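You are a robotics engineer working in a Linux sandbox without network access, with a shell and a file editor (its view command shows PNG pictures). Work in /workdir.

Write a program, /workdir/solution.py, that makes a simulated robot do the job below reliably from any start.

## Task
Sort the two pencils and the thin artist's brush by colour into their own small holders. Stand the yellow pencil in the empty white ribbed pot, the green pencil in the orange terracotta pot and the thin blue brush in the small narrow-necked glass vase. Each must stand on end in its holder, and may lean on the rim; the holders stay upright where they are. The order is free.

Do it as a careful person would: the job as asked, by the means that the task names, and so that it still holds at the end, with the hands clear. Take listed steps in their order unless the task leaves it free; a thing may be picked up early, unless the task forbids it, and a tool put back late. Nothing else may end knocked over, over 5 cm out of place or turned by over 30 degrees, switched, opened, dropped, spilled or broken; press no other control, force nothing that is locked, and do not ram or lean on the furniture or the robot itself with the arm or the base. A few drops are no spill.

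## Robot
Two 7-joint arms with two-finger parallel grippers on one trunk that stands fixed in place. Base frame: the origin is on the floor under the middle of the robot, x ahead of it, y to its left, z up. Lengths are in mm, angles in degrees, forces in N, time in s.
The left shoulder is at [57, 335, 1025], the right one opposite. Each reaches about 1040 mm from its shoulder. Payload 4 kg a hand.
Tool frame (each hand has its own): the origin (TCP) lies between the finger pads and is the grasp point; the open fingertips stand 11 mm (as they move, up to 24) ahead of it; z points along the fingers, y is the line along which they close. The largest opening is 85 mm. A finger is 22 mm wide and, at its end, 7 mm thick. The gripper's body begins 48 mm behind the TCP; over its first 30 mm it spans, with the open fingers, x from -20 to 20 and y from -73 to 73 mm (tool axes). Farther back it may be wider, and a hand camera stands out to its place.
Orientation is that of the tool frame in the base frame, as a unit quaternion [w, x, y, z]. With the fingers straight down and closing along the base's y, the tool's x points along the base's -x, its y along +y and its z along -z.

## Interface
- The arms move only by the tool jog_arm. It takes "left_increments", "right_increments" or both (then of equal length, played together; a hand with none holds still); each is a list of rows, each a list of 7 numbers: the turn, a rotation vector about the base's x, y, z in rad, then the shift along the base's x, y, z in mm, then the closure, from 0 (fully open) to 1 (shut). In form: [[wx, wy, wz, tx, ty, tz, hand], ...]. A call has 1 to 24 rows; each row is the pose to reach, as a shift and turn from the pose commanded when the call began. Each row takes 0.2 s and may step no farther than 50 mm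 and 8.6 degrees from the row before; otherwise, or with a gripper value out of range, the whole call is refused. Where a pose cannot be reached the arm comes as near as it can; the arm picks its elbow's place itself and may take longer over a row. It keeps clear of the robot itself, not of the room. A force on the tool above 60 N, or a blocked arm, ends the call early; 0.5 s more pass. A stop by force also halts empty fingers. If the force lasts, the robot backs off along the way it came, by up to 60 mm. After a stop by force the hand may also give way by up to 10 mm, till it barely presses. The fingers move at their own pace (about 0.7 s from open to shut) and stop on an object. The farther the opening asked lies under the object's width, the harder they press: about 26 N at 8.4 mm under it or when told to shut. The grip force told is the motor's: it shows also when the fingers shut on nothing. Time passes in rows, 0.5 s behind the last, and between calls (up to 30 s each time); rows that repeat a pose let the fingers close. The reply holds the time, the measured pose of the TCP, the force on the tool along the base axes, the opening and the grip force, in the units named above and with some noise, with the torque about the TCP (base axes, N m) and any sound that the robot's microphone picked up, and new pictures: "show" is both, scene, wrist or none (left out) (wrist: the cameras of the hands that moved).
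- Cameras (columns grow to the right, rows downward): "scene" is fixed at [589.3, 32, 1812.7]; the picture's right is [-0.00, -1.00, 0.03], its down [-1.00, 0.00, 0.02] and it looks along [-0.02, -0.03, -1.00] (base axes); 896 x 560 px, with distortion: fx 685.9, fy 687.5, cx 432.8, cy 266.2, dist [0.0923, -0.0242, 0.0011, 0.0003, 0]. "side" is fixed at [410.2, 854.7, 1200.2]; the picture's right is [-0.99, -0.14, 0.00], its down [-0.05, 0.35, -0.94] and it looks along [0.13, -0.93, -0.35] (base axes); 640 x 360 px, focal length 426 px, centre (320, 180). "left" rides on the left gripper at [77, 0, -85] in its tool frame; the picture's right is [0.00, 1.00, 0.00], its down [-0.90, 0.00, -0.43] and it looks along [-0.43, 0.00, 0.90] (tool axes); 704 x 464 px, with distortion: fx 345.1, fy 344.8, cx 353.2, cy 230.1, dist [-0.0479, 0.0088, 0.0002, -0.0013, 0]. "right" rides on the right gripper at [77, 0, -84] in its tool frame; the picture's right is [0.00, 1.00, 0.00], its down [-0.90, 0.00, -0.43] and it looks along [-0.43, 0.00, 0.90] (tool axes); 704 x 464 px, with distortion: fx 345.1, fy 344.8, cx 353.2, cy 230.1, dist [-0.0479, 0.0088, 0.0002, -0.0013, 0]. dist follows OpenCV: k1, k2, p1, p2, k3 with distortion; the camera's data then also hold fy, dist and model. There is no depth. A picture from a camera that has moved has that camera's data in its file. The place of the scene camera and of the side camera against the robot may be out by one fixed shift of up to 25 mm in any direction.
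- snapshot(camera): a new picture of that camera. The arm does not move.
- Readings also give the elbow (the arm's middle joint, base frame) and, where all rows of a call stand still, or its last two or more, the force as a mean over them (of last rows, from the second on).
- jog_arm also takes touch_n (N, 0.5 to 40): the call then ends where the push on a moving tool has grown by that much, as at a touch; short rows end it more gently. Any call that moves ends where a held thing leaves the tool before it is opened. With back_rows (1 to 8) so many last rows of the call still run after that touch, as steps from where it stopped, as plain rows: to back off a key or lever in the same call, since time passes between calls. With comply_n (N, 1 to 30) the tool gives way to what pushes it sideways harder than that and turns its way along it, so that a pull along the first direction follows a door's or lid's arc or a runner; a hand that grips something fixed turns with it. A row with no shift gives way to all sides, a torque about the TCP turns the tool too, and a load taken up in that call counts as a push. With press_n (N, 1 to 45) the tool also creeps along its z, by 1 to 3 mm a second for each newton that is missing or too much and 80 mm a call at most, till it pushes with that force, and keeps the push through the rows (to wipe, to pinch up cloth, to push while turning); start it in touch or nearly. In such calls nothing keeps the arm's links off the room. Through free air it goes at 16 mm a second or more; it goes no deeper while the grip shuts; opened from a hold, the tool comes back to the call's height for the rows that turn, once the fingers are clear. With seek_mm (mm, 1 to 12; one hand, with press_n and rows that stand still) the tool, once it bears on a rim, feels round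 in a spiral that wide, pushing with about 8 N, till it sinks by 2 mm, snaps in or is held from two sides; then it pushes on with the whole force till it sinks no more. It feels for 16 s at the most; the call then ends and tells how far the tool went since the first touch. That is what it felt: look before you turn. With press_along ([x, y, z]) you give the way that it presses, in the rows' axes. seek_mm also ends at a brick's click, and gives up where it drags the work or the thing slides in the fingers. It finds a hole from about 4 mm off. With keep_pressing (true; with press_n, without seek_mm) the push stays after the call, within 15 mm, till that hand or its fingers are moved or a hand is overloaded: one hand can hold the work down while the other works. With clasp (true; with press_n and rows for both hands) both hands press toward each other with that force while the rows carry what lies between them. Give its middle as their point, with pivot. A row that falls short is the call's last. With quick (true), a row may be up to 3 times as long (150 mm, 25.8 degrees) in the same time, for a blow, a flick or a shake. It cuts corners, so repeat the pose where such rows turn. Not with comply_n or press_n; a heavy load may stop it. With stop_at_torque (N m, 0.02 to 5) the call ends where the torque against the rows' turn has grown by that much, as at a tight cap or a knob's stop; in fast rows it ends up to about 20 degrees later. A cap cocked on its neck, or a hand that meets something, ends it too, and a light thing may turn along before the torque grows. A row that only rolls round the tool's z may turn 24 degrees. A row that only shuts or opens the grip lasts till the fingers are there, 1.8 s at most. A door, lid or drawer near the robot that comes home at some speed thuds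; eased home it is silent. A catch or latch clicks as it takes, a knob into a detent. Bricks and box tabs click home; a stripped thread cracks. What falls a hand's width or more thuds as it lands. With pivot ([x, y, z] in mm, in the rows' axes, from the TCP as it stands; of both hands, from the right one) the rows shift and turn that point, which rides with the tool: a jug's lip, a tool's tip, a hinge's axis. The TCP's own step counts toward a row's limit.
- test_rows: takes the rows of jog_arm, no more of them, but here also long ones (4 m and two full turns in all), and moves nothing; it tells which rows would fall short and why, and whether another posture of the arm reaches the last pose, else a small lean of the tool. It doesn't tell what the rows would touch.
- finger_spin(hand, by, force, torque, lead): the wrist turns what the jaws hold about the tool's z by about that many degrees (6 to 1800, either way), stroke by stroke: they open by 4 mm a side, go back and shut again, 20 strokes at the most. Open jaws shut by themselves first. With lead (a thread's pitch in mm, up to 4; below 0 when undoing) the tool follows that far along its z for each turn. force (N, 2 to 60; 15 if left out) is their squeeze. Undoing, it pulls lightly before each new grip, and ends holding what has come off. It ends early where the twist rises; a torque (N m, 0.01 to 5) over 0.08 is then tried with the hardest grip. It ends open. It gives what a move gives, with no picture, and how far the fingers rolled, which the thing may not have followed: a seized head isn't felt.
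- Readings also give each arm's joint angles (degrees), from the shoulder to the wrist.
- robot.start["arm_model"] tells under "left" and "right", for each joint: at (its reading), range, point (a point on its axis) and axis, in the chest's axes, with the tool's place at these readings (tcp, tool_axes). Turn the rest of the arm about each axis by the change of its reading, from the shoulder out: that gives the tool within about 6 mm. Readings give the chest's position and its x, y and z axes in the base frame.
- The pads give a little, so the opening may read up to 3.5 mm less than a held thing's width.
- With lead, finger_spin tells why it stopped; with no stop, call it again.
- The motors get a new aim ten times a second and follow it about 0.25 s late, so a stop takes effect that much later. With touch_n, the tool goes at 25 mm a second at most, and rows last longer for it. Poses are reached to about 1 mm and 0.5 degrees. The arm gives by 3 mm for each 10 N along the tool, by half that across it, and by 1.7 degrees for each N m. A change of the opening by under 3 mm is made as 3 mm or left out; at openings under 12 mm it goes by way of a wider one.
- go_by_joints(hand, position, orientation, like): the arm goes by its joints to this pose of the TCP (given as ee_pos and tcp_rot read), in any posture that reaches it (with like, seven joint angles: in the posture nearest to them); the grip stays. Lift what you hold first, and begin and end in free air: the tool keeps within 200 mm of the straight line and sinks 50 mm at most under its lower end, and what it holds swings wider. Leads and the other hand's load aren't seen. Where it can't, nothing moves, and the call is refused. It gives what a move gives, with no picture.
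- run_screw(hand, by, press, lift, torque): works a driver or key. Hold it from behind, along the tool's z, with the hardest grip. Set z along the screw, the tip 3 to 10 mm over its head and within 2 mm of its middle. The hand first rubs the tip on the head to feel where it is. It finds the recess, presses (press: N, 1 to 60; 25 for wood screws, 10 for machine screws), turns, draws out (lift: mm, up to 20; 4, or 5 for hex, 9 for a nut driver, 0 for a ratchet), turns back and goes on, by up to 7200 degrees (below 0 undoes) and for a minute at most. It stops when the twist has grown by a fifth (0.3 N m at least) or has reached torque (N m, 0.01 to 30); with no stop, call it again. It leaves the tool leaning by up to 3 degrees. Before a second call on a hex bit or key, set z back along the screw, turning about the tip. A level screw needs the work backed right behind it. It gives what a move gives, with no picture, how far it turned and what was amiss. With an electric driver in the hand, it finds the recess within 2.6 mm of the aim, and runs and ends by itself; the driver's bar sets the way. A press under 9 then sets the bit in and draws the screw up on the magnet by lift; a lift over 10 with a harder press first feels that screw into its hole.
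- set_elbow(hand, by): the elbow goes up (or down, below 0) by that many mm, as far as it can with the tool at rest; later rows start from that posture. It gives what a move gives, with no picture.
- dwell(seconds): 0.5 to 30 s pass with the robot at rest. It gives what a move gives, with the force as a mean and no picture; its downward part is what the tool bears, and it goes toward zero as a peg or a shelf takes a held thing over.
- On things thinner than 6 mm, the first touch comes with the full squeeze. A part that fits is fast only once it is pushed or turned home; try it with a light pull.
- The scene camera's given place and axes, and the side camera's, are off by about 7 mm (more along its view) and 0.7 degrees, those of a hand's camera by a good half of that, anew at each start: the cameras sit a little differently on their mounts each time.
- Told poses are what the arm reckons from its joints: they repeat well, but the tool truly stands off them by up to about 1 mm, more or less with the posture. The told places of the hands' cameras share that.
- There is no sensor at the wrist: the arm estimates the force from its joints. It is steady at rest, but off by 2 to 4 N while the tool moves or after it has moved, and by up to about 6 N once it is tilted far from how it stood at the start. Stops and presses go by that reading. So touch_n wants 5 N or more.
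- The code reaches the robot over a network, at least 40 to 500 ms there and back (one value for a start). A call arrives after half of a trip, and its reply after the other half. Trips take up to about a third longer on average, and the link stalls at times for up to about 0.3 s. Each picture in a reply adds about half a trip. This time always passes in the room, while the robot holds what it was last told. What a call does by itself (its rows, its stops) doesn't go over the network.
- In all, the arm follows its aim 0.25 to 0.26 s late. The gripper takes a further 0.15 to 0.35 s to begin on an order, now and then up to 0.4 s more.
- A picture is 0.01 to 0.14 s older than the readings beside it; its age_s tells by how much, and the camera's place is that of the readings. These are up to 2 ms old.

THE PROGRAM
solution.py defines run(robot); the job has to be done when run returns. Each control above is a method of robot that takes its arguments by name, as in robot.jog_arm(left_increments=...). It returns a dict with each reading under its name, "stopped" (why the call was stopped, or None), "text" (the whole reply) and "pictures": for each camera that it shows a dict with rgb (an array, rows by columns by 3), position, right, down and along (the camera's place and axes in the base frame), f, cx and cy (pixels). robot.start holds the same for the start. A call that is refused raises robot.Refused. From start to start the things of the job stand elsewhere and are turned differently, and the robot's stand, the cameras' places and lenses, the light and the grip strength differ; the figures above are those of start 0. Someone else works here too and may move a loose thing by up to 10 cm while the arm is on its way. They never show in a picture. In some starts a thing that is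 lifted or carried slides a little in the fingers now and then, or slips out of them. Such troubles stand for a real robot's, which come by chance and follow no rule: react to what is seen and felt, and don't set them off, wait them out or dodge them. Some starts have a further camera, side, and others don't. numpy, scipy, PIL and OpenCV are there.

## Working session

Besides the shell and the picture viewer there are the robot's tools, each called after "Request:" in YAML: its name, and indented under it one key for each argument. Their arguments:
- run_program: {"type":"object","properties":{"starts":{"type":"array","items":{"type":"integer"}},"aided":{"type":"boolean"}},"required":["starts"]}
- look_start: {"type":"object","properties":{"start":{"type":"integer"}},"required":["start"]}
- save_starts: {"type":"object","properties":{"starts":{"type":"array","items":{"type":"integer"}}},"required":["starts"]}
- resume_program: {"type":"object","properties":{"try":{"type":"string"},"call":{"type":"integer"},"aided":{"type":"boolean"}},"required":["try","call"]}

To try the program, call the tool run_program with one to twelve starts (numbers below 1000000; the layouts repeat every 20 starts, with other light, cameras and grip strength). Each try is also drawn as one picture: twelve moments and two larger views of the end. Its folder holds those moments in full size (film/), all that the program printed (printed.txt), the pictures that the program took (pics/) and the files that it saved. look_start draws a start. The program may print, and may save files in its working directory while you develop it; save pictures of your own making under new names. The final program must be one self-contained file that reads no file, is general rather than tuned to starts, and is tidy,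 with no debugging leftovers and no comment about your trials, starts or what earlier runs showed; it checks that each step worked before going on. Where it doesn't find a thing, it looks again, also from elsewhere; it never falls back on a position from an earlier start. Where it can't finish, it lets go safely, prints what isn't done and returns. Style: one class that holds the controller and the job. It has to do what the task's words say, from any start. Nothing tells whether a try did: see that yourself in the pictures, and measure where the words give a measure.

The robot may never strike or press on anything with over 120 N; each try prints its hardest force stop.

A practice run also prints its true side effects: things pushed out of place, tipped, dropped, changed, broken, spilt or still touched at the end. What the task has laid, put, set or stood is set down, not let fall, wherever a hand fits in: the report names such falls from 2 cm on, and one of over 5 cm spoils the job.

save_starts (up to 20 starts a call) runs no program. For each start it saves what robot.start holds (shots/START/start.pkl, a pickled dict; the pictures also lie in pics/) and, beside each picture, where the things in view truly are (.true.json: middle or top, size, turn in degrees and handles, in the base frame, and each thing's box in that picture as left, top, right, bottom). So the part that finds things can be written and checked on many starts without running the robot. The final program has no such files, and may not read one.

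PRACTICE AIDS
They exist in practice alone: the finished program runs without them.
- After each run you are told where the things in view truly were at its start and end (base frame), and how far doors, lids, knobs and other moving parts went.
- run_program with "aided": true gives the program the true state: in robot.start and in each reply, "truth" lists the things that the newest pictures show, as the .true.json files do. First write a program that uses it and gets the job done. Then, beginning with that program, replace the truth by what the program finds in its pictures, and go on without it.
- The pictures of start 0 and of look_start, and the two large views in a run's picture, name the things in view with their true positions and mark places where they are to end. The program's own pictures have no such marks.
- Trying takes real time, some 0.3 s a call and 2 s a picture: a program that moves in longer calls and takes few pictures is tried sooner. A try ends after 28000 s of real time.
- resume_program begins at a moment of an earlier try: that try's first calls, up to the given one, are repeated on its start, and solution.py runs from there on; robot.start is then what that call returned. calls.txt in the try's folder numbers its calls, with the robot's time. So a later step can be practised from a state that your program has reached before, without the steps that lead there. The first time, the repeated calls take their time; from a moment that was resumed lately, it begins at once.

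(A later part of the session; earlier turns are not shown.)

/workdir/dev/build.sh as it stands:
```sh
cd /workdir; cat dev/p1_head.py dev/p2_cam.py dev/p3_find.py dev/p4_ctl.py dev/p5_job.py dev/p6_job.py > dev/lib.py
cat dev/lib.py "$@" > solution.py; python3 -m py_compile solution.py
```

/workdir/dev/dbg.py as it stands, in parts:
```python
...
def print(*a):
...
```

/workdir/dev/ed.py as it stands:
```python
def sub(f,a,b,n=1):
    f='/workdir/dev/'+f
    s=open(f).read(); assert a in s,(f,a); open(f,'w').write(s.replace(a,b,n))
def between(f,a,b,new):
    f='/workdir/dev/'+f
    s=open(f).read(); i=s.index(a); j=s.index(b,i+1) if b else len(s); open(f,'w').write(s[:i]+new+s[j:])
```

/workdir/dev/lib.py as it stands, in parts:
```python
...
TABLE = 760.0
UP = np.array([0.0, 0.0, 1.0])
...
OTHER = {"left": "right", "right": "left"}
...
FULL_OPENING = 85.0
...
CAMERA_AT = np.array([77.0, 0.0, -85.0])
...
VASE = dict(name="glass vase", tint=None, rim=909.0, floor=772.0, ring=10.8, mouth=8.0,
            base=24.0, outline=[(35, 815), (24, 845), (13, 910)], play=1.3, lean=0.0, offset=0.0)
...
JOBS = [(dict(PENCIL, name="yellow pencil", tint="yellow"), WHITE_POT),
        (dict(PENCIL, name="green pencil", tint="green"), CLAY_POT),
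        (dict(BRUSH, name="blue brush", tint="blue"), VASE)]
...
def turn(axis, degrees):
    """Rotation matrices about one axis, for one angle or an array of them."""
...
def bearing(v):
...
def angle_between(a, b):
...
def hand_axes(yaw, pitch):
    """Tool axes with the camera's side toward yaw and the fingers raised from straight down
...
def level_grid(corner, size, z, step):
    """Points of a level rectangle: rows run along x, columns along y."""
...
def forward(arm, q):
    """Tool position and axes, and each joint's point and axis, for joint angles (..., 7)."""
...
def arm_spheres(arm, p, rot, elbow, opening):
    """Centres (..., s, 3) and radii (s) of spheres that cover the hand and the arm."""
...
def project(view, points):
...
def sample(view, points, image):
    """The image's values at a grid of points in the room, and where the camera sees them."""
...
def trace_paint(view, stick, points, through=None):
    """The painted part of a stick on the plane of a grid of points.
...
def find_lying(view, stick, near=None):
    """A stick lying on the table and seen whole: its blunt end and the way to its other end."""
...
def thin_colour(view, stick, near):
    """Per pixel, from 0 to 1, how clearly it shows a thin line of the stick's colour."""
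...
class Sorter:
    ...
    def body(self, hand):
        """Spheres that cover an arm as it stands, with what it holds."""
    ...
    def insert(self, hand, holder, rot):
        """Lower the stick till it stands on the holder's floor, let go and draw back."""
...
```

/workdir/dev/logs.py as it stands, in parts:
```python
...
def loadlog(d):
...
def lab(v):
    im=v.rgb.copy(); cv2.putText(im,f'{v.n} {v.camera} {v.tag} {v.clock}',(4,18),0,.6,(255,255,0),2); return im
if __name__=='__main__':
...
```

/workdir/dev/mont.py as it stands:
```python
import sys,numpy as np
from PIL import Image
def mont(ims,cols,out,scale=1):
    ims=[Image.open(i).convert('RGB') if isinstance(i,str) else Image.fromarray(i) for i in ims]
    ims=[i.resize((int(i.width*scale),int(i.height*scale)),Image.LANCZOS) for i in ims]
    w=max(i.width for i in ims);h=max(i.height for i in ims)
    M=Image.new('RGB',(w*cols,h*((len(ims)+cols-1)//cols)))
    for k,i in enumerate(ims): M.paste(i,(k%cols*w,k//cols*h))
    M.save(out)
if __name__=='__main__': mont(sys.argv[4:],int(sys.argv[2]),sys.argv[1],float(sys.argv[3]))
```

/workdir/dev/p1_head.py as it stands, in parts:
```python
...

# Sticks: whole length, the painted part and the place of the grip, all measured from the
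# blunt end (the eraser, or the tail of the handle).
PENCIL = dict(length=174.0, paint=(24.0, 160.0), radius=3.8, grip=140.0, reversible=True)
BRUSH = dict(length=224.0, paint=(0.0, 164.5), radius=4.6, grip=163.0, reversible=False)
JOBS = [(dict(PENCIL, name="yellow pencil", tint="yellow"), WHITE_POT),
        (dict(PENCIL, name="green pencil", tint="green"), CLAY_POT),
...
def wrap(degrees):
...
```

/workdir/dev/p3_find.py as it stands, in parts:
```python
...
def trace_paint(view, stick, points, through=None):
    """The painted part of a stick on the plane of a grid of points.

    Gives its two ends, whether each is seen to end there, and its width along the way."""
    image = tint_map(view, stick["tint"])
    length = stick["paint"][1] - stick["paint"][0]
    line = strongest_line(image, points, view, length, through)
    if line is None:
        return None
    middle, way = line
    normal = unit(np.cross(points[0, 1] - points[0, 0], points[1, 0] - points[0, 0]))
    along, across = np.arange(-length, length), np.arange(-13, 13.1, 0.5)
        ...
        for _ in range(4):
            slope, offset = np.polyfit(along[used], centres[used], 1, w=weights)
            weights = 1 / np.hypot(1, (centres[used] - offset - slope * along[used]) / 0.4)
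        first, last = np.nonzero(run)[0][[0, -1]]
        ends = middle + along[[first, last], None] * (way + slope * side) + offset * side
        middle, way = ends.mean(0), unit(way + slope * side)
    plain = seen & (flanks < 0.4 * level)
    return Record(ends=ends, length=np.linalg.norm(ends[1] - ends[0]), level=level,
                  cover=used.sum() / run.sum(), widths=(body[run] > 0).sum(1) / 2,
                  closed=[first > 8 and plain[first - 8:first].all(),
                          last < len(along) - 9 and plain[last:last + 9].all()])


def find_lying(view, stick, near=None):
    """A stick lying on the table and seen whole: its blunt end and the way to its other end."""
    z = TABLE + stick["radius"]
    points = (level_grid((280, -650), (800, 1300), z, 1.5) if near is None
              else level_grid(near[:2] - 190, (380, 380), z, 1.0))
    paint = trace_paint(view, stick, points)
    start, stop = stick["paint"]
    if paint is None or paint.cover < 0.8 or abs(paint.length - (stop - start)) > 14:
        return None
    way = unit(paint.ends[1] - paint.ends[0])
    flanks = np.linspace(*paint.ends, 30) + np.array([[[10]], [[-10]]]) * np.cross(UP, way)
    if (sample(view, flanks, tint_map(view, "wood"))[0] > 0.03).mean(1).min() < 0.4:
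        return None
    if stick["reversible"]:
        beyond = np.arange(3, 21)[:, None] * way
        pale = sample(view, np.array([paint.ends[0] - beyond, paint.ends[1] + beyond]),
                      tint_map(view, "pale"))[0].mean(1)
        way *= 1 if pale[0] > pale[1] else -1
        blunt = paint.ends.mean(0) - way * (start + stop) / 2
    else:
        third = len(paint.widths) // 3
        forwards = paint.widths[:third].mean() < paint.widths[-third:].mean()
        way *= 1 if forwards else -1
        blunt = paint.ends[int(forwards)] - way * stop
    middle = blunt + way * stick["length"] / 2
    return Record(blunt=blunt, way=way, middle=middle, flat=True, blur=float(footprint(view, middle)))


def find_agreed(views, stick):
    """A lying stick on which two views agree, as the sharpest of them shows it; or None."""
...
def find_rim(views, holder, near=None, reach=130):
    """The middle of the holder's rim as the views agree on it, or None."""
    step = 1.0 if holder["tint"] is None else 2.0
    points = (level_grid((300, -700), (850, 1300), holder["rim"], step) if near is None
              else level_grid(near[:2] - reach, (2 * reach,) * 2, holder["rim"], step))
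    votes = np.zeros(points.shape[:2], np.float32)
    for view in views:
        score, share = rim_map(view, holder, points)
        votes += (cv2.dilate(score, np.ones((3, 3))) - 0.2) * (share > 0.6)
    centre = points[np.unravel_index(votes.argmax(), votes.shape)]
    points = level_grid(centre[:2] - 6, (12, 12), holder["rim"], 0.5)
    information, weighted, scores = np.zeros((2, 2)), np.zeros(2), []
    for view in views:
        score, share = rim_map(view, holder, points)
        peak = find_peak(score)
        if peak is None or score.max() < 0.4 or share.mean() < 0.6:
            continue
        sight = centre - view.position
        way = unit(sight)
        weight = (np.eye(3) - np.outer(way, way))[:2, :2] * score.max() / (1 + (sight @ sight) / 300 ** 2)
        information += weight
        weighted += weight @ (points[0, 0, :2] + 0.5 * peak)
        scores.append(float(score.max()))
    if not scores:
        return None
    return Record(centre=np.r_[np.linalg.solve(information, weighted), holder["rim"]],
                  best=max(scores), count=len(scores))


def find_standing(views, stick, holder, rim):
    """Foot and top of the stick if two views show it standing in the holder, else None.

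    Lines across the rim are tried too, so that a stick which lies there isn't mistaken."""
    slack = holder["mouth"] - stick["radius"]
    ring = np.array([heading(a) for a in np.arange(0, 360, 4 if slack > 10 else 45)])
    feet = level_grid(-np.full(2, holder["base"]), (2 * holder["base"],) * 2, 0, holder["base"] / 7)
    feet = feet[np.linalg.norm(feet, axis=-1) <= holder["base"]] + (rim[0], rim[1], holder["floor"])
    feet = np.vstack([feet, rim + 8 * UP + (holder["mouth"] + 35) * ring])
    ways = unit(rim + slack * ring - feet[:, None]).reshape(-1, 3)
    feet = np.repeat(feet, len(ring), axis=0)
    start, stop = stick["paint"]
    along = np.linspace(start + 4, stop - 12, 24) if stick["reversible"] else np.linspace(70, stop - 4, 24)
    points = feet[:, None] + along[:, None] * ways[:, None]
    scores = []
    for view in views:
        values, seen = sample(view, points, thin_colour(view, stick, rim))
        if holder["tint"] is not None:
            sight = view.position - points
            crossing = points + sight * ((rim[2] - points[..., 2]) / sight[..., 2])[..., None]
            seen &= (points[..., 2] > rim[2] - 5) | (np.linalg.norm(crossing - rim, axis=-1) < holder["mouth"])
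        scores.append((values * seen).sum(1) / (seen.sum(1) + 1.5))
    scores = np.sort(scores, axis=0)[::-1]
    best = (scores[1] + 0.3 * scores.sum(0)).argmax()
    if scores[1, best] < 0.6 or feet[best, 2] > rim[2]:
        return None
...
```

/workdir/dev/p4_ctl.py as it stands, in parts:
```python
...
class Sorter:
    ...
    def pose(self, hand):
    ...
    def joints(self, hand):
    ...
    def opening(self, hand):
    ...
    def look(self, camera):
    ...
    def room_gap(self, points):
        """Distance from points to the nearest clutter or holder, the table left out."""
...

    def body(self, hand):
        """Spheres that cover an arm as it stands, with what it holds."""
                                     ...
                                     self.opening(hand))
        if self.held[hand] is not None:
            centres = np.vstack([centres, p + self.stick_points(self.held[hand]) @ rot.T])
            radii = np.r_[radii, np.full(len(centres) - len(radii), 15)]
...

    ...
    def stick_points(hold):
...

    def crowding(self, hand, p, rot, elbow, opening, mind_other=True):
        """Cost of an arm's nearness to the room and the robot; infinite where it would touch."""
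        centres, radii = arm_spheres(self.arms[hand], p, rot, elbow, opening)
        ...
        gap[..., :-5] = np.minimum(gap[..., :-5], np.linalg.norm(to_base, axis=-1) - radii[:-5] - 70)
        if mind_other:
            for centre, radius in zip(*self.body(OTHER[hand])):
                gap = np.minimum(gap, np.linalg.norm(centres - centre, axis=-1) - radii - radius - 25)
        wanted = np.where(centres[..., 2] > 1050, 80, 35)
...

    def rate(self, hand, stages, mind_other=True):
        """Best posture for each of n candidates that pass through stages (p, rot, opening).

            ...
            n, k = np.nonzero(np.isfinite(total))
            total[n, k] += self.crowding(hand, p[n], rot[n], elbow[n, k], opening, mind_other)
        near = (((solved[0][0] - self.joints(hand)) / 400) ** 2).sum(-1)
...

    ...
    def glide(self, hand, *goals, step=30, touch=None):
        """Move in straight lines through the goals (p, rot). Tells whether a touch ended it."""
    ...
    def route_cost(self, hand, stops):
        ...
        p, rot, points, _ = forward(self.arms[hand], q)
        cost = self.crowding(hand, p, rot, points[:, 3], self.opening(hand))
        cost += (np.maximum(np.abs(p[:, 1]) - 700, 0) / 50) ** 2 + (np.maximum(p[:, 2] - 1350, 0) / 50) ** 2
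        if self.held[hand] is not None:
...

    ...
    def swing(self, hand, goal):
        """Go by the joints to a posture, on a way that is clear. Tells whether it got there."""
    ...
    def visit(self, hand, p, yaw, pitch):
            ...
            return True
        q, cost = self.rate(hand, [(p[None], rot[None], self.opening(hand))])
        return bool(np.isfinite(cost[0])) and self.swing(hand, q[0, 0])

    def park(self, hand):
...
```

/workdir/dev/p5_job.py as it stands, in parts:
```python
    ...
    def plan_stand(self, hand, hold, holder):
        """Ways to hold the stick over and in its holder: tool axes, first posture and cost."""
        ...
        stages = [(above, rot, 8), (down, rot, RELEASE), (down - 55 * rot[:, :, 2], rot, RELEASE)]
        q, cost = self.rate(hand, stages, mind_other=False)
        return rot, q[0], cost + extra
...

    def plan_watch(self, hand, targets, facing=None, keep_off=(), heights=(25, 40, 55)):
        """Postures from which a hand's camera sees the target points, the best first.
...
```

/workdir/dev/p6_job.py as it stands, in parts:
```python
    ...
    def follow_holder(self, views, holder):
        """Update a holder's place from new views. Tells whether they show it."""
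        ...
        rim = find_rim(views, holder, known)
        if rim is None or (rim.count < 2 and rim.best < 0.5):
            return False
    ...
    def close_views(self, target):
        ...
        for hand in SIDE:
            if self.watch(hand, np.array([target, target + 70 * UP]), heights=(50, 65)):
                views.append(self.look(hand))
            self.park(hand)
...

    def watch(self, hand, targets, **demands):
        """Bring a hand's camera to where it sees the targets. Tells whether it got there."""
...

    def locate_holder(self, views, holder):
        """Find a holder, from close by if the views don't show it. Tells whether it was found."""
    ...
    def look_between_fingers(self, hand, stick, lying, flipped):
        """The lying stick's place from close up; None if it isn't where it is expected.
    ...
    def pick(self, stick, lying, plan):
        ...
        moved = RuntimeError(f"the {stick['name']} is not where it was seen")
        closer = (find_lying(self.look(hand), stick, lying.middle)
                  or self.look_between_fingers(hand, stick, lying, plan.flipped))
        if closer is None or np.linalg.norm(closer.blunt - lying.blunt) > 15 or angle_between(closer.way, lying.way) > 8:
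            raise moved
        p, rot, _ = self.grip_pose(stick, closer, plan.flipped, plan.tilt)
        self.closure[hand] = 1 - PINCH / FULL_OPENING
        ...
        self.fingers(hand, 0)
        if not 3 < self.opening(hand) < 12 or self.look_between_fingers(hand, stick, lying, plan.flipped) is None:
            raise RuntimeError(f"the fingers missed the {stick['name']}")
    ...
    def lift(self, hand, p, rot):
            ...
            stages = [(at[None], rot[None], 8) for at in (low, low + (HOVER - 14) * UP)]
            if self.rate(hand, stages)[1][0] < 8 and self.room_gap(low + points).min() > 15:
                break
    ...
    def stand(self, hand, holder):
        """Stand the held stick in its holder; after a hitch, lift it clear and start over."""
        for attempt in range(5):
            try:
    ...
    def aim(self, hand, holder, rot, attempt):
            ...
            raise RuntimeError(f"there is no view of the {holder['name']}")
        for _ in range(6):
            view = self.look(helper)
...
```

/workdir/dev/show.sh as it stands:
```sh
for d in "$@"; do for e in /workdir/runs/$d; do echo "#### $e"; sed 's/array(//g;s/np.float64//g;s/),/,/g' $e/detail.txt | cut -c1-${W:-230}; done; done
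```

View /workdir/v.png

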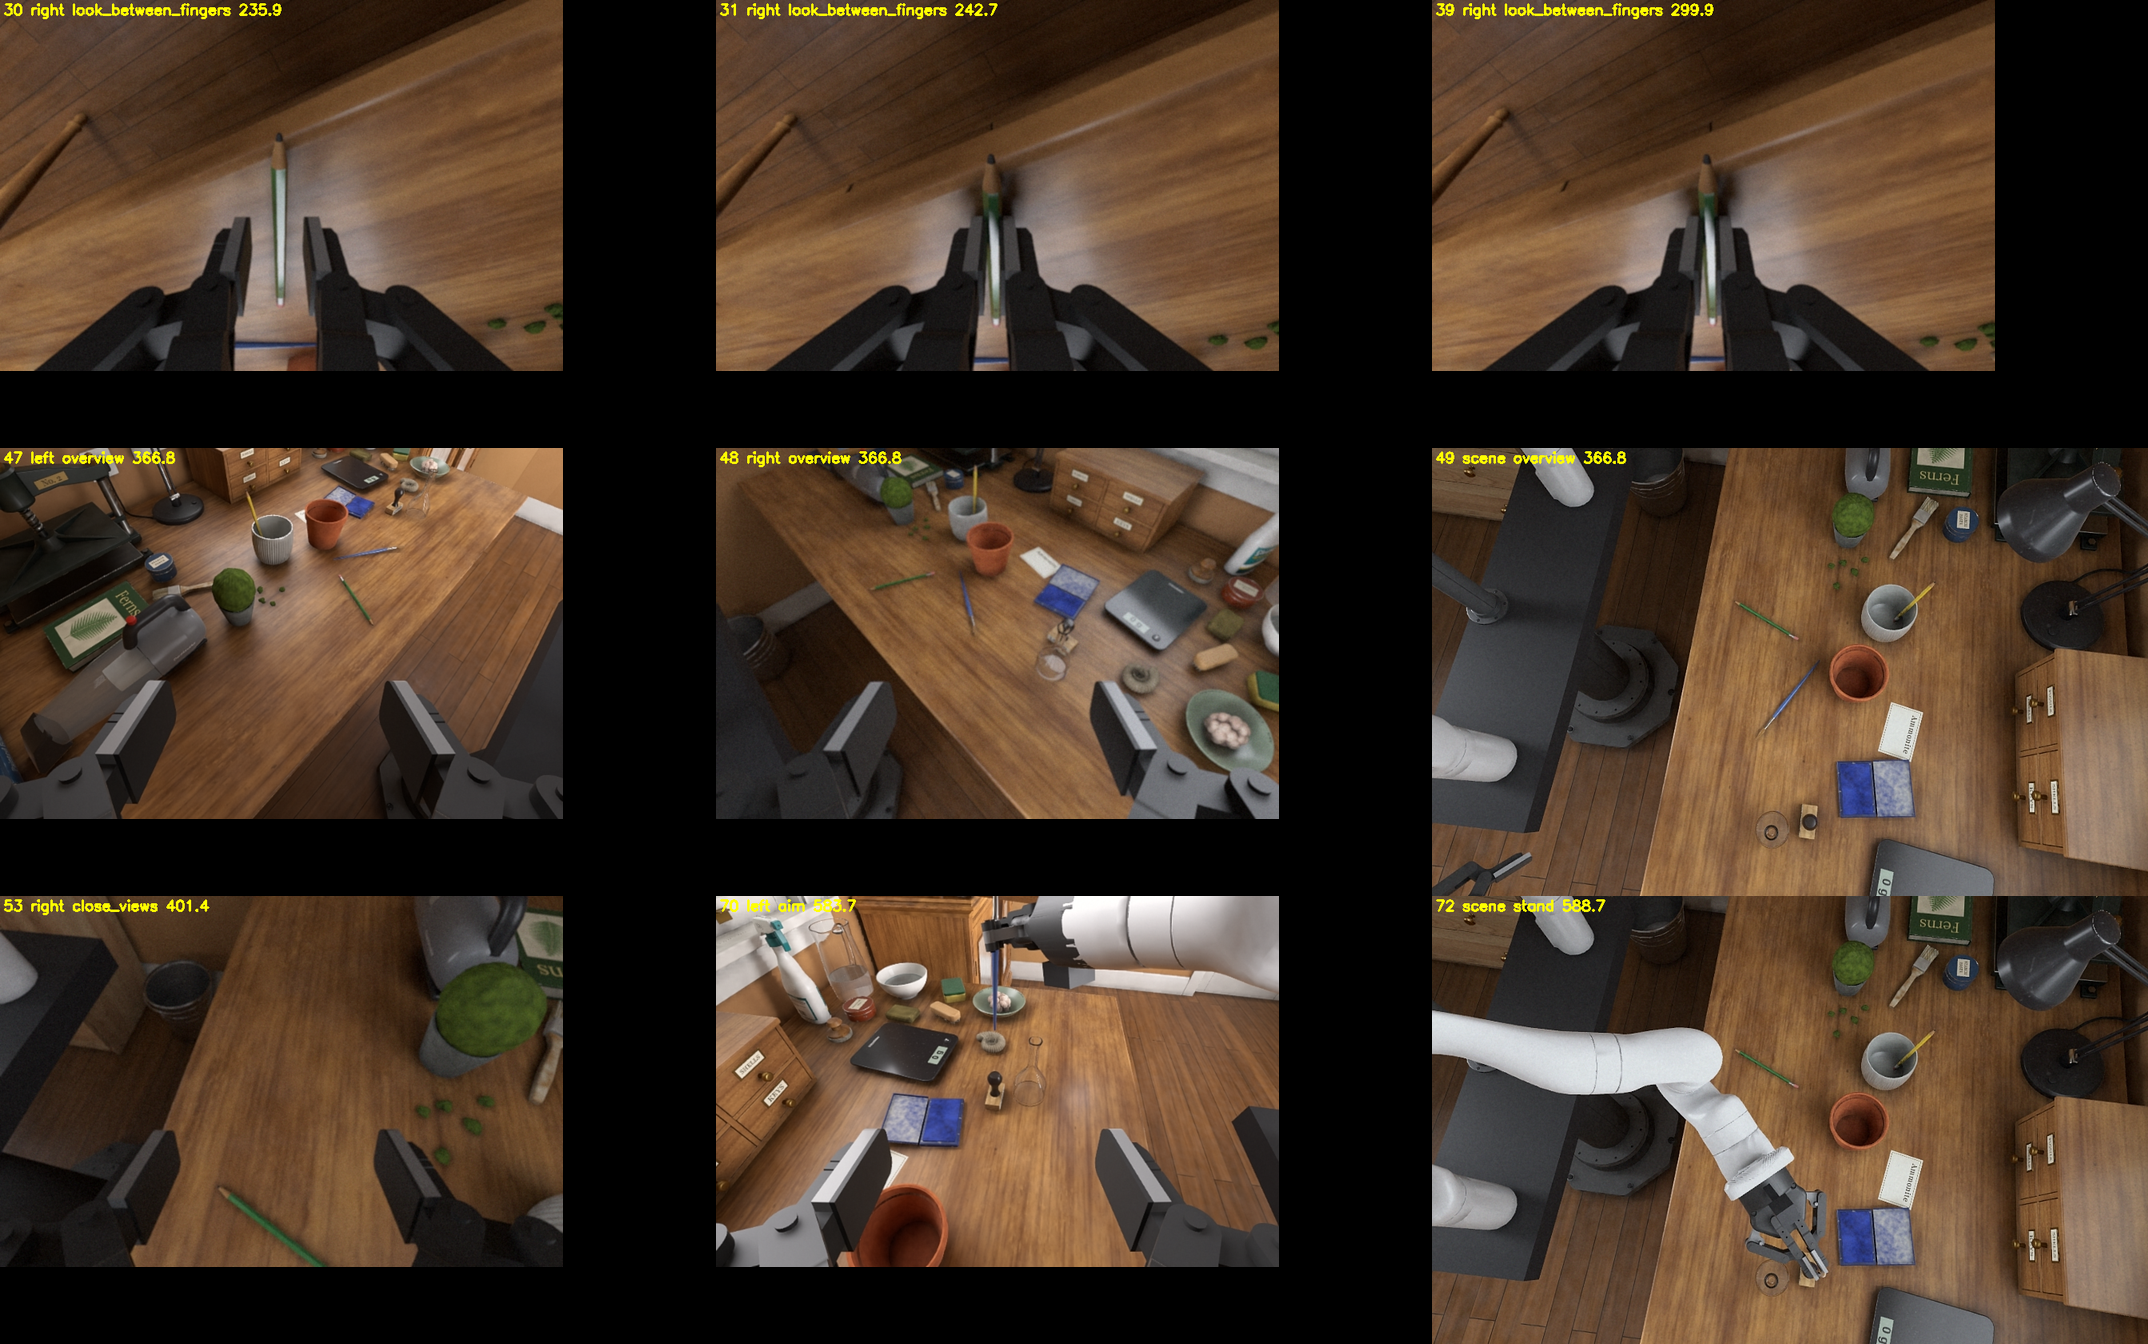

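```bash
cd /workdir && cat > dev/lyingeval.py <<'E'
import sys,glob,os; sys.path.insert(0,'/workdir/dev')
from logs import *
d=sys.argv[1]; L=loadlog(d); V=L['views']; stick=JOBS[int(sys.argv[2])][0]
for i in sys.argv[3:]:
    v=V[int(i)]; z=TABLE+stick['radius']
    p=trace_paint(v,stick,level_grid((280,-650),(800,1300),z,1.5)); f=find_lying(v,stick)
    T=[(t['centre'],t.get('turn')) for t in v.truth or [] if t['name']==('art brush' if stick['tint']=='blue' else 'pencil')]
    print(i,v.camera,v.gain.round(2).tolist(),p and (p.ends[:,:2].round().tolist(),round(p.length),round(float(p.level),3),round(p.cover,2),[int(c) for c in p.closed]),'->',f and (f.middle[:2],round(bearing(f.way))),T[:2] if i==sys.argv[3] else '')
E
python3 dev/lyingeval.py 017_start15 2 47 48 49 50 51 54 55 56 57 58 61 62 78 79 80 83 84; W=170 sh dev/show.sh '017_start17' | grep -v "confirm\|check_rim\|measure_hold\|lower" | sed -n '18,60p'
```

```text
47 left [1.0, 1.0, 0.94] ([[631.0, -173.0], [684.0, -78.0]], 109, 0.084, np.float64(1.0), [1, 1]) -> None [([655.0, -128.0, 765.0], None)]
48 right [0.98, 1.0, 0.99] ([[631.0, -171.0], [691.0, -72.0]], 115, 0.16, np.float64(1.0), [1, 1]) -> None 
49 scene [1.01, 1.0, 0.99] ([[630.0, -172.0], [704.0, -49.0]], 144, 0.152, np.float64(1.0), [1, 1]) -> None 
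50 left [1.0, 1.0, 0.94] ([[928.0, -226.0], [945.0, -333.0]], 109, 0.109, np.float64(1.0), [0, 1]) -> None 
51 right [0.98, 1.0, 0.99] ([[630.0, -172.0], [701.0, -55.0]], 137, 0.179, np.float64(1.0), [1, 1]) -> None 
54 left [1.0, 1.0, 0.94] None -> None 
55 right [0.98, 1.0, 0.99] ([[630.0, -172.0], [706.0, -46.0]], 147, 0.189, np.float64(1.0), [1, 1]) -> None 
56 left [1.0, 1.0, 0.94] ([[517.0, -28.0], [587.0, -150.0]], 141, 0.086, np.float64(1.0), [1, 1]) -> None 
57 right [0.98, 1.0, 0.99] ([[519.0, -35.0], [584.0, -146.0]], 129, 0.136, np.float64(1.0), [1, 1]) -> None 
58 scene [1.01, 1.0, 0.99] ([[509.0, -16.0], [584.0, -147.0]], 151, 0.165, np.float64(1.0), [1, 1]) -> (array([ 558. , -101.1]), -60) 
61 left [1.0, 1.0, 0.94] ([[503.0, -5.0], [584.0, -148.0]], 164, 0.153, np.float64(1.0), [1, 1]) -> (array([ 558.1, -102.2]), -61) 
62 right [0.98, 1.0, 0.99] ([[504.0, -9.0], [585.0, -148.0]], 161, 0.184, np.float64(1.0), [1, 1]) -> (array([ 558.4, -103.1]), -60) 
78 left [1.0, 1.0, 0.94] ([[519.0, -28.0], [587.0, -150.0]], 139, 0.085, np.float64(1.0), [1, 1]) -> None 
79 right [0.98, 1.0, 0.99] ([[518.0, -32.0], [586.0, -148.0]], 134, 0.131, np.float64(1.0), [1, 1]) -> None 
80 scene [1.01, 1.0, 0.99] ([[513.0, -21.0], [585.0, -147.0]], 145, 0.168, np.float64(1.0), [1, 1]) -> None 
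83 left [1.0, 1.0, 0.94] ([[521.0, -32.0], [585.0, -149.0]], 133, 0.152, np.float64(1.0), [0, 1]) -> None 
84 right [0.98, 1.0, 0.99] ([[506.0, -10.0], [585.0, -148.0]], 159, 0.18, np.float64(1.0), [1, 1]) -> (array([ 559. , -102.5]), -60) 
   STOP 312.7 stopped in row 8 (right hand): the held thing left the tool; the commanded pose is now the measured one
 312.7 pick raised the green pencil has slipped out of the fingers
Trying again: the green pencil has slipped out of the fingers.
 344.2 close_views ([ 426.9, -144.2,  909. ], [48, 49])
 344.2 locate_stick ('green', '[473.5  -2.9 763.8] 154.1 up -0')
 344.2 plan_pick [('r', 0, 10, 2.8, ('l', 0, 10, 3.6, ('r', 0, 0, 4.0, ('r', 0, 20, 4.0)]
 365.4 pick ('right', 42.0, 'w=6.8 tip [-134.8   45.8] ang 80.0 mid [477.3  -4.9 864.4]')
 375.2 carry ('w=6.8 tip [-134.8   45.8] ang 80.0 mid [835.5 -79.6 972.4]', [0.97, -0.17, -0.17])
 417.1 close_views ([847.2, -39.9, 857. ], [60, 61])
 443.9 close_views ([ 426.9, -144.2,  909. ], [62, 63])
 495.2 close_views ([811.9, -88. , 820. ], [64, 65])
 495.2 locate_stick ('green', '[837.8 -85.3 847.7] -115.4 up 78')
 495.2 plan_fetch (29, [('r', [ 829.2, -103.6,  890.9], [ 0.4,  0.9, -0.1], 2.7, ('r', [ 827.2, -107.8,  912.8], [ 0.4,  0.9, -0.1], 3.3)])
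 520.2 plan_pick [('l', 0, 10, 2.8, ('r', 0, 10, 3.2, ('r', 0, 0, 4.0, ('r', 0, 20, 4.0)]
 520.2 plan_lay (106, [([512.5,  19.8, 786.3], 1.9, ([512.5,  19.8, 786.3], 1.9)])
 543.7 fetch ok
 567.5 close_views ([ 426.9, -144.2,  909. ], [69, 70])
 585.4 close_views ([540., 230., 820.], [71, 72])
 602.8 close_views ([ 540., -230.,  820.], [73, 74])
 602.8 locate_stick ('blue', '[ 492.6 -213.   764.6] -94.8 up -0')
 602.8 plan_pick []
 602.8 plan_fetch (28, [('r', [ 492.3, -217.4,  786.3], [ 0. ,  0.3, -0.9], 0.6, ('r', [ 490.9, -234.2,  784. ], [ 0.,  0., -1.], 1.0)])
 625.5 fetch raised the fingers missed the blue brush
Trying again: the fingers missed the blue brush.
 662.5 close_views ([ 426.9, -144.2,  909. ], [78, 79])
 680.4 close_views ([540., 230., 820.], [80, 81])
 697.9 close_views ([ 540., -230.,  820.], [82, 83])
 697.9 locate_stick ('blue', '[ 473.3 -284.3  764.6] -94.2 up -0')
 697.9 plan_pick [('r', 0, 20, 3.9, ('r', 0, 30, 4.2, ('r', 0, 10, 4.3, ('r', 0, 0, 6.0)]
 721.8 pick ('right', 42.9, 'w=7.9 tip [-147.2   76.7] ang 70.0 mid [ 473.5 -281.4  864.7]')
 734.6 carry ('w=7.9 tip [-147.2   76.7] ang 70.0 mid [ 422.5 -142.1 1053.9]', [-0.29, 0.89, -0.34])
 795.2 close_views ([847.2, -39.9, 857. ], [93, 94])
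 816.9 close_views ([474. ,  83.5, 820. ], [95, 96])
 816.9 locate_stick ('green', '[474.4  85.7 763.8] 119.4 up -0')
 816.9 plan_pick [('r', 0, 10, 2.7, ('r', 0, 20, 4.0, ('r', 0, 0, 4.0, ('l', 0, 10, 4.0)]
 840.5 pick ('right', 42.5, 'w=6.8 tip [-134.8   45.8] ang 80.0 mid [477.7  81.9 864.3]')
 848.9 carry ('w=6.8 tip [-134.8   45.8] ang 80.0 mid [840.2 -80.1 969.2]', [0.97, -0.17, -0.17])
 913.6 close_views ([847.4, -40.6, 857. ], [106, 107])
```

```bash
cd /workdir && cat > dev/crop.py <<'E'
import sys; sys.path.insert(0,'/workdir/dev')
from logs import *
L=loadlog(sys.argv[1]); stick,holder=JOBS[int(sys.argv[2])]; out=[]; out2=[]
for i in sys.argv[3:]:
    v=L['views'][int(i)]; rim=v.rims[holder['name']]; c=project(v,rim+10*UP); r=v.focal[0]*130/np.linalg.norm(rim-v.position)
    M=np.float32([[r/150,0,c[0]-r],[0,r/150,c[1]-r]]); w=lambda im: cv2.warpAffine(im,M,(300,300),flags=cv2.INTER_CUBIC|cv2.WARP_INVERSE_MAP)
    a=w(v.rgb); cv2.putText(a,f'{v.n} {v.camera}',(4,18),0,.6,(255,255,0),2); out.append(a)
    out2.append(np.repeat(np.uint8(np.clip(w(thin_colour(v,stick,rim)),0,1)*255)[...,None],3,2))
cv2.imwrite('/workdir/v.png',np.vstack([np.hstack(out),np.hstack(out2)])[...,::-1])
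E
python3 dev/crop.py 017_start17 1 57 58 59 60 61
```

```text
(no output)
```

View /workdir/v.png

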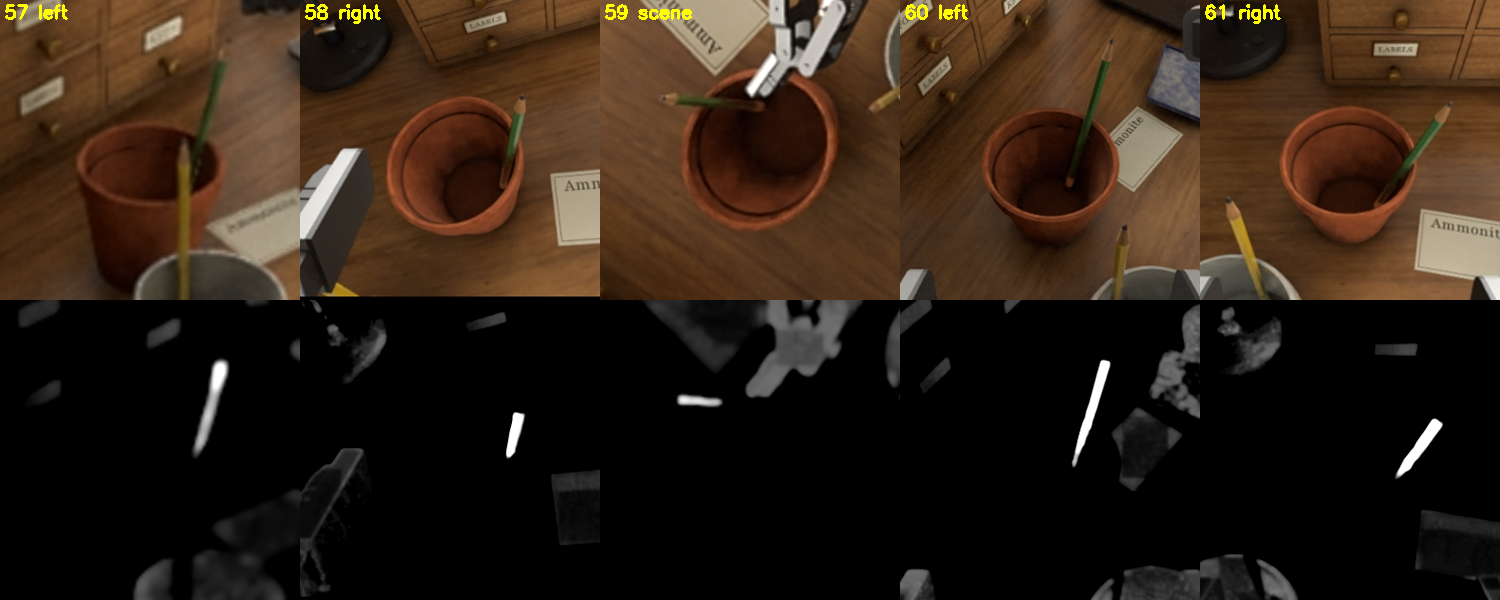

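```bash
cd /workdir/dev && python3 - <<'E'
from ed import *
sub('p3_find.py','''    along = np.linspace(start + 4, stop - 12, 24) if stick["reversible"] else np.linspace(70, stop - 4, 24)
    points = feet[:, None] + along[:, None] * ways[:, None]
    scores = []
    for view in views:
        values, seen = sample(view, points, thin_colour(view, stick, rim))
        if holder["tint"] is not None:
            sight = view.position - points
            crossing = points + sight * ((rim[2] - points[..., 2]) / sight[..., 2])[..., None]
            seen &= (points[..., 2] > rim[2] - 5) | (np.linalg.norm(crossing - rim, axis=-1) < holder["mouth"])
        scores.append((values * seen).sum(1) / (seen.sum(1) + 1.5))
''','''    along = np.linspace(start + 4 if stick["reversible"] else 70, stop - 6, 24)
    points = feet[:, None] + along[:, None] * ways[:, None]
    scores = []
    for view in views:
        values, weights = sample(view, points, thin_colour(view, stick, rim))
        if holder["tint"] is not None:
            # Inside a pot the paint shows only through the mouth, and in the pot's own colour.
            sight = view.position - points
            crossing = points + sight * ((rim[2] - points[..., 2]) / sight[..., 2])[..., None]
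            through_mouth = np.linalg.norm(crossing - rim, axis=-1) < holder["mouth"]
            weights = weights * np.where(points[..., 2] > rim[2] - 5, 1, 0.25 * through_mouth)
        scores.append((values * weights).sum(1) / (weights.sum(1) + 1))
''')
sub('p3_find.py','''    if paint is None or paint.cover < 0.8 or abs(paint.length - (stop - start)) > 14:
        return None
''','''    if paint is None or paint.cover < 0.8 or not -stick["faint"] < paint.length - (stop - start) < 14:
        return None
''')
sub('p3_find.py','widths=(body[run] > 0).sum(1) / 2,','masses=body[run].sum(1),')
sub('p3_find.py','''        third = len(paint.widths) // 3
        forwards = paint.widths[:third].mean() < paint.widths[-third:].mean()
''','''        third = len(paint.masses) // 3
        forwards = paint.masses[:third].mean() < paint.masses[-third:].mean()
''')
sub('p3_find.py','whether each is seen to end there, and its width along the way','whether each is seen to end there, and the mass of colour along it')
sub('p1_head.py','''# Sticks: whole length, the painted part and the place of the grip, all measured from the
# blunt end (the eraser, or the tail of the handle).
PENCIL = dict(length=174.0, paint=(24.0, 160.0), radius=3.8, grip=140.0, reversible=True)
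BRUSH = dict(length=224.0, paint=(0.0, 164.5), radius=4.6, grip=163.0, reversible=False)
''','''# Sticks: whole length, the painted part and the place of the grip, all measured from the
# blunt end (the eraser, or the tail of the handle); and how much paint may be too faint to see.
PENCIL = dict(length=174.0, paint=(24.0, 160.0), grip=140.0, faint=14.0, radius=3.8, reversible=True)
BRUSH = dict(length=224.0, paint=(0.0, 164.5), grip=163.0, faint=60.0, radius=4.6, reversible=False)
''')
E
cd /workdir; sh dev/build.sh dev/dbg.py dev/trace.py
cat > dev/alleval.py <<'E'
import sys,glob,os; sys.path.insert(0,'/workdir/dev')
from logs import *
import collections
C=collections.Counter(); E=[]
for pat in sys.argv[1:]:
  for d in sorted(glob.glob('runs/'+pat)):
    if not os.path.exists(d+'/log.pkl'): continue
    L=loadlog(os.path.basename(d)); V=L['views']; out=[]; done=set()
    for i,v in enumerate(V):
        if v.tag=='overview' and v.camera=='scene':
            views=V[i-2:i+1]; T=[t for w in views for t in (w.truth or []) if t['name'] in('pencil','art brush')]
            for stick,holder in JOBS:
                rim=v.rims.get(holder['name'])
                if rim is None: continue
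                near=[t['centre'] for t in T if t['centre'][2]>790 and np.linalg.norm(np.array(t['centre'][:2])-rim[:2])<55]
                key=(stick['tint'],str(near[:1]))
                if key in done: continue
                done.add(key)
                f=find_standing(views,stick,holder,rim); C['stand',stick['tint'],bool(near),bool(f)]+=1
                if bool(f)!=bool(near): out.append((i,stick['tint'],bool(f)))
            B=[t for t in T if t['name']=='art brush' and t['centre'][2]<770]
            if B and str(B[0]['centre']) not in done:
                done.add(str(B[0]['centre'])); t=B[0]; turnk=[k for k in t if 'turn' in k][0]
                for w in views:
                    f=find_lying(w,JOBS[2][0])
                    if f is None: C['lying',w.camera,'none']+=1; continue
                    e=f.middle-t['centre']; a=abs(wrap(bearing(f.way)-t[turnk]))
                    ok=np.linalg.norm(e)<12 and a<6; C['lying',w.camera,ok]+=1
                    if ok: E.append(e@f.way)
                    else: out.append((w.n,'brush',e.round().tolist(),round(a)))
                C['agreed',find_agreed(views,JOBS[2][0]) is not None]+=1
    if out: print(d,out)
for k in sorted(C,key=str): print(k,C[k])
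print(np.percentile(E,[0,5,50,95,100]))
E
python3 dev/alleval.py '011*' '012*' '013*' '016*' '017*'
```

```text
Traceback (most recent call last):
  File "/workdir/dev/alleval.py", line 23, in <module>
    done.add(str(B[0]['centre'])); t=B[0]; turnk=[k for k in t if 'turn' in k][0]
                                                 ~~~~~~~~~~~~~~~~~~~~~~~~~~~~~^^^
IndexError: list index out of range
```

```bash
cd /workdir && python3 -c "
import sys; sys.path.insert(0,'dev')
from logs import *
L=loadlog('017_start15'); print([t for t in L['views'][49].truth if t['name']=='art brush'])"
```

```text
[{'name': 'art brush', 'centre': [655.0, -128.0, 765.0], 'size': [225.0, 9.0, 10.0], 'yaw': -121.0, 'tilt': 0, 'foot_top_z': [760.0, 770.0]}]
```

```bash
cd /workdir && sed -i "s/turnk=\[k for k in t if 'turn' in k\]\[0\]/turnk='yaw'/" dev/alleval.py && time python3 dev/alleval.py '011*' '012*' '013*' '016*' '017*'
```

```text
runs/011_start0 [(45, 'green', False)]
runs/012_start3 [(33, 'green', False), (50, 'blue', False)]
runs/013_start3 [(29, 'green', False)]
runs/013_start4 [(21, 'yellow', False)]
runs/016_start9 [(44, 'green', False)]
('agreed', True) 44
('lying', 'left', 'none') 2
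('lying', 'left', np.True_) 42
('lying', 'right', 'none') 2
('lying', 'right', np.True_) 42
('lying', 'scene', np.True_) 44
('stand', 'blue', False, False) 22
('stand', 'blue', True, False) 1
('stand', 'blue', True, True) 20
('stand', 'green', False, False) 22
('stand', 'green', True, False) 4
('stand', 'green', True, True) 20
('stand', 'yellow', False, False) 22
('stand', 'yellow', True, False) 1
('stand', 'yellow', True, True) 21
[-8.2 -4.1  0.2  3.8  6.3]
real	0m50.363s
user	0m48.159s
sys	0m2.150s
```

```bash
cd /workdir/dev && python3 - <<'E'
from ed import *
between('p4_ctl.py','    def body(self, hand):','        if self.held[hand] is not None:\n            centres = np.vstack','''    def body(self, hand, q=None):
        """Spheres that cover an arm and what it holds, as it stands or in a given posture."""
        p, rot, points, _ = forward(self.arms[hand], self.joints(hand) if q is None else q)
        centres, radii = arm_spheres(self.arms[hand], p, rot, points[3], self.opening(hand))
''')
sub('p4_ctl.py','''    def crowding(self, hand, p, rot, elbow, opening, mind_other=True):
        """Cost of an arm's nearness to the room and the robot; infinite where it would touch."""''','''    def crowding(self, hand, p, rot, elbow, opening, other):
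        """Cost of an arm's nearness to the room, the trunk and the other arm's spheres, if those
        are given; infinite where it would touch."""''')
sub('p4_ctl.py','''        if mind_other:
            for centre, radius in zip(*self.body(OTHER[hand])):
''','''        if other is not None:
            for centre, radius in zip(*other):
''')
sub('p4_ctl.py','def rate(self, hand, stages, mind_other=True):','def rate(self, hand, stages, other=None):')
sub('p4_ctl.py','elbow[n, k], opening, mind_other)','elbow[n, k], opening, other)')
sub('p4_ctl.py','''        cost = self.crowding(hand, p, rot, points[:, 3], self.opening(hand))
''','''        other = self.body(OTHER[hand])
        cost = self.crowding(hand, p, rot, points[:, 3], self.opening(hand), other)
''')
sub('p4_ctl.py','''            for centre, radius in zip(*self.body(OTHER[hand])):
                gap = np.minimum(gap, np.linalg.norm(stick''','''            for centre, radius in zip(*other):
                gap = np.minimum(gap, np.linalg.norm(stick''')
sub('p4_ctl.py','[(p[None], rot[None], self.opening(hand))])','[(p[None], rot[None], self.opening(hand))], self.body(OTHER[hand]))')
s=open('p5_job.py').read().replace(', mind_other=False',''); open('p5_job.py','w').write(s)
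between('p5_job.py','    def plan_watch',None,'''    def plan_watch(self, hand, targets, heights, other, facing=None, keep_off=()):
        """Postures from which a hand's camera sees the targets past the other arm, the best first.

        facing is the normal of a plane that must not be seen edge on; keep_off lists shifts
        that the other arm is yet to make."""
        azimuth, height, distance, roll = (a.ravel() for a in np.meshgrid(
            np.arange(0, 360, 20), heights, (270, 350, 450, 580), (-45, 0, 45)))
        aimed = turn(UP, azimuth) @ turn([0, 1, 0], height)
        rot = aimed @ turn([1, 0, 0], roll) @ hand_axes(0, 103)
        eyes = targets.mean(0) - aimed[:, :, 0] * distance[:, None]
        extra = (distance / 330) ** 2 + (roll / 70) ** 2
        if facing is not None:
            squarely = np.abs(aimed[:, :, 0] @ facing)
            extra += np.where(squarely < 0.4, np.inf, 6 * (1 - squarely) ** 2)
        shares = np.linspace(0, 0.94, 25)[:, None, None]
        lines = eyes[:, None, None] + shares * (targets - eyes[:, None, None])
        for centre, radius in zip(other[0][6:31], other[1][6:31]):
            extra[np.linalg.norm(lines - centre, axis=-1).min((1, 2)) < radius] = np.inf
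        keep = np.isfinite(extra) & (self.room_gap(lines[:, :21]).min((1, 2)) > 3)
        if not keep.any():
            return []
        p, rot = (eyes - rot @ CAMERA_AT)[keep], rot[keep]
        (q,), cost = self.rate(hand, [(p, rot, FULL_OPENING)], other)
        cost += extra[keep] + (((q - self.joints(hand)) / 250) ** 2).sum(-1)
        centres, sizes = arm_spheres(self.arms[hand], p, rot, forward(self.arms[hand], q)[2][:, 3], FULL_OPENING)
        for shift in keep_off:
            for centre, radius in zip(other[0] + shift, other[1]):
                cost[(np.linalg.norm(centres - centre, axis=-1) - sizes).min(1) < radius + 30] = np.inf
        return [Record(q=q[i], cost=cost[i]) for i in np.argsort(cost) if np.isfinite(cost[i])]

    def plan_aim(self, hand, holder, q):
        """Postures for the other arm to watch the stick, held in posture q, go into its holder."""
        p, rot = forward(self.arms[hand], q)[:2]
        points = p + self.stick_points(self.held[hand]) @ rot.T
        targets = np.array([self.rims[holder["name"]] + 5 * UP, points[0], points[5]])
        return self.plan_watch(OTHER[hand], targets, (35, 45, 55), self.body(hand, q), rot[:, 1],
                               [-150 * UP, -150 * UP - 60 * rot[:, 2]])

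    def plan_carry(self, hand, holder, failed):
        """Ways to hold the stick over its holder in the other camera's sight, the best first.

        failed lists the directions of the fingers with which it has gone wrong."""
        rot, q, cost = self.plan_stand(hand, self.held[hand], holder)
        cost += (((q - self.joints(hand)) / 150) ** 2).sum(-1)
        for way in failed:
            cost += 2 * (rot[:, :, 2] @ way > np.cos(np.radians(20)))
        plans = []
        while np.isfinite(cost.min()) and len(plans) < 6:
            i = cost.argmin()
            spots = self.plan_aim(hand, holder, q[i])
            if spots:
                plans.append(Record(q=q[i], rot=rot[i], cost=cost[i] + spots[0].cost))
            cost[rot[:, :, 2] @ rot[i, :, 2] > np.cos(np.radians(15))] = np.inf
        return sorted(plans, key=lambda plan: plan.cost)
''')
sub('p6_job.py','''        if rim is None or (rim.count < 2 and rim.best < 0.5):''','''        if rim is None or rim.count < 2:''')
sub('p6_job.py','''            if self.watch(hand, np.array([target, target + 70 * UP]), heights=(50, 65)):
''','''            spots = self.plan_watch(hand, np.array([target, target + 70 * UP]), (50, 65), self.body(OTHER[hand]))
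            if any(self.swing(hand, spot.q) for spot in spots[:4]):
''')
between('p6_job.py','    def watch(','    def locate_holder','')
sub('p6_job.py','''        closer = (find_lying(self.look(hand), stick, lying.middle)
                  or self.look_between_fingers(hand, stick, lying, plan.flipped))
        if closer is None or np.linalg.norm(closer.blunt - lying.blunt) > 15 or angle_between(closer.way, lying.way) > 8:
            raise moved
''','''        closer = find_lying(self.look(hand), stick, lying.middle)
        if closer is None or np.linalg.norm(closer.middle - lying.middle) > 15:
            closer = self.look_between_fingers(hand, stick, lying, plan.flipped)
        if closer is None or angle_between(closer.way, lying.way) > 8:
            raise moved
''')
sub('p6_job.py','''        if not 3 < self.opening(hand) < 12 or self.look_between_fingers(hand, stick, lying, plan.flipped) is None:''','''        if not 3 < self.opening(hand) < 12:''')
sub('p6_job.py','''if self.rate(hand, stages)[1][0] < 8 and''','''if self.rate(hand, stages, self.body(OTHER[hand]))[1][0] < 8 and''')
between('p6_job.py','        for attempt in range(5):','        for _ in range(6):','''        failed = []
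        while len(failed) < 5:
            try:
                rot = self.carry(hand, holder, failed)
                self.insert(hand, holder, self.aim(hand, holder, rot, len(failed)))
                return
            except RuntimeError as trouble:
                if self.held[hand] is None:
                    raise
                print(f"Lining up again: {trouble}.")
            p, rot = self.pose(hand)
            failed.append(rot[:, 2])
            rise = holder["rim"] + 30 - (p + rot @ self.held[hand].tip)[2]
            if rise > 0:
                self.glide(hand, (p + rise * UP, rot), step=8)
            self.park(OTHER[hand])
            self.follow_holder([self.look(camera) for camera in (OTHER[hand], "scene")], holder)
        raise RuntimeError(f"nothing could be stood in the {holder['name']}")

    def carry(self, hand, holder, failed):
        """Turn the stick upright over its holder. Gives the tool's axes there."""
        for plan in self.plan_carry(hand, holder, failed):
            if self.swing(hand, plan.q):
                return plan.rot
        raise RuntimeError(f"there is no way to the {holder['name']}")

    def aim(self, hand, holder, rot, attempt):
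        """Line the stick up over the mouth by the other hand's camera. Gives the tool's axes."""
        hold, helper = self.held[hand], OTHER[hand]
        wanted = rot @ hold.way
        spots = self.plan_aim(hand, holder, self.joints(hand))
        if not any(self.swing(helper, spot.q) for spot in spots[min(3 * attempt, len(spots) // 2):][:4]):
            raise RuntimeError(f"there is no view of the {holder['name']}")
''')
sub('p3_find.py','''    return Record(centre=np.r_[np.linalg.solve(information, weighted), holder["rim"]],
                  best=max(scores), count=len(scores))''','''    return Record(centre=np.r_[np.linalg.solve(information, weighted), holder["rim"]], count=len(scores))''')
E
cd /workdir; sh dev/build.sh dev/dbg.py dev/trace.py; cat dev/stub.py; sed -n 1,40p dev/feas2.py; python3 - <<'E'
import sys; sys.path.insert(0,'dev')
from logs import *
L=loadlog('017_start15'); V=L['views']
for a in (66,68,71,73,76):
    r=find_rim(V[a:a+2],VASE,np.array([657,-394,909.])); r2=find_rim(V[a:a+2],VASE,np.array([657,-394,909.]),8); print(a,r,r2)
E
```

```text
import sys,glob; sys.path.insert(0,'/workdir/dev')
from lib import *
import data
np.set_printoptions(suppress=True,linewidth=200,precision=1)
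def stub(n):
    st,T=data.load(n); r=Record(start=st); s=Sorter(r)
    f=sorted(glob.glob(f'/workdir/runs/*_start{n}/clutter.npz'))
    if f: s.clutter=np.load(f[-1])['c'].astype(float)
    for k,h in (('white',WHITE_POT),('terracotta',CLAY_POT),('vase',VASE)): s.rims[h['name']]=np.r_[T[k],h['rim']]
    for h in SIDE:
        p=np.array([410,480*SIDE[h],1180.]); rot=hand_axes(-45*SIDE[h],60); q,c=s.rate(h,[(p[None],rot[None],85)],False); put(s,h,q[0,0])
    s.front=420 if n in(0,2,3,18) else 375
    return s,T
def put(s,h,q):
    p,rot,pts,_=forward(s.arms[h],q)
    s.readings.update({f'{h}_ee_pos':p,f'{h}_tcp_rot':np.roll(Rotation.from_matrix(rot).as_quat(),1),f'{h}_joint angles':q,f'{h}_elbow':pts[3]})
def lying_at(stick,c,yaw):
    w=heading(yaw); m=np.r_[c[:2],TABLE+stick['radius']]; return Record(way=w,middle=m,blunt=m-w*stick['length']/2)
from stub import *
import time
for n,k,c,yaw in [(0,0,[671,282],123),(0,2,[668,-123],-24),(1,2,[546,-240],-32),(2,0,[701,54],-142),(2,2,[571,-133],78),(2,2,[591,-296],90),(2,2,[582,-297],105),(2,2,[574,-159],97),(3,0,[622,327],95),(3,2,[671,-57],63),(3,2,[696,1],57),(3,2,[658,-37],85),(18,2,[508,-112],-15),(18,2,[677,-59],16),(18,2,[607,-120],12),(18,2,[598,-122],21)]:
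    s,T=stub(n); stick,holder=JOBS[k]; ly=lying_at(stick,np.array(c,float),yaw); ly.flat=True
    t=time.time(); P=s.plan_fetch(stick,ly)
    if not P: print(n,k,'none'); continue
    pl=P[0]; put(s,pl.hand,pl.hover); s.held[pl.hand]=Record(stick=stick,flipped=False,tip=(ly.blunt-pl.p)@pl.rot,way=ly.way@pl.rot)
    Q=s.plan_lay(pl.hand,holder)
    H=s.held[pl.hand]; d=PINCH_AT-H.tip
    print(n,k,len(P),pl.hand,round(pl.cost,1),'along',round(d@H.way),'z',pl.rot[:,2],'lay',len(Q),Q[0].laid[[0,-1]].ravel(),round(Q[0].cost,1),round(time.time()-t))
66 namespace(centre=array([ 722. , -369.2,  909. ]), count=1) None
68 namespace(centre=array([ 657.4, -394.9,  909. ]), count=1) namespace(centre=array([ 657.4, -394.9,  909. ]), count=1)
71 namespace(centre=array([ 657.4, -394.9,  909. ]), count=1) namespace(centre=array([ 657.4, -394.9,  909. ]), count=1)
73 namespace(centre=array([ 722. , -369.1,  909. ]), count=1) None
76 namespace(centre=array([ 657.6, -395. ,  909. ]), count=1) namespace(centre=array([ 657.6, -395. ,  909. ]), count=1)
```

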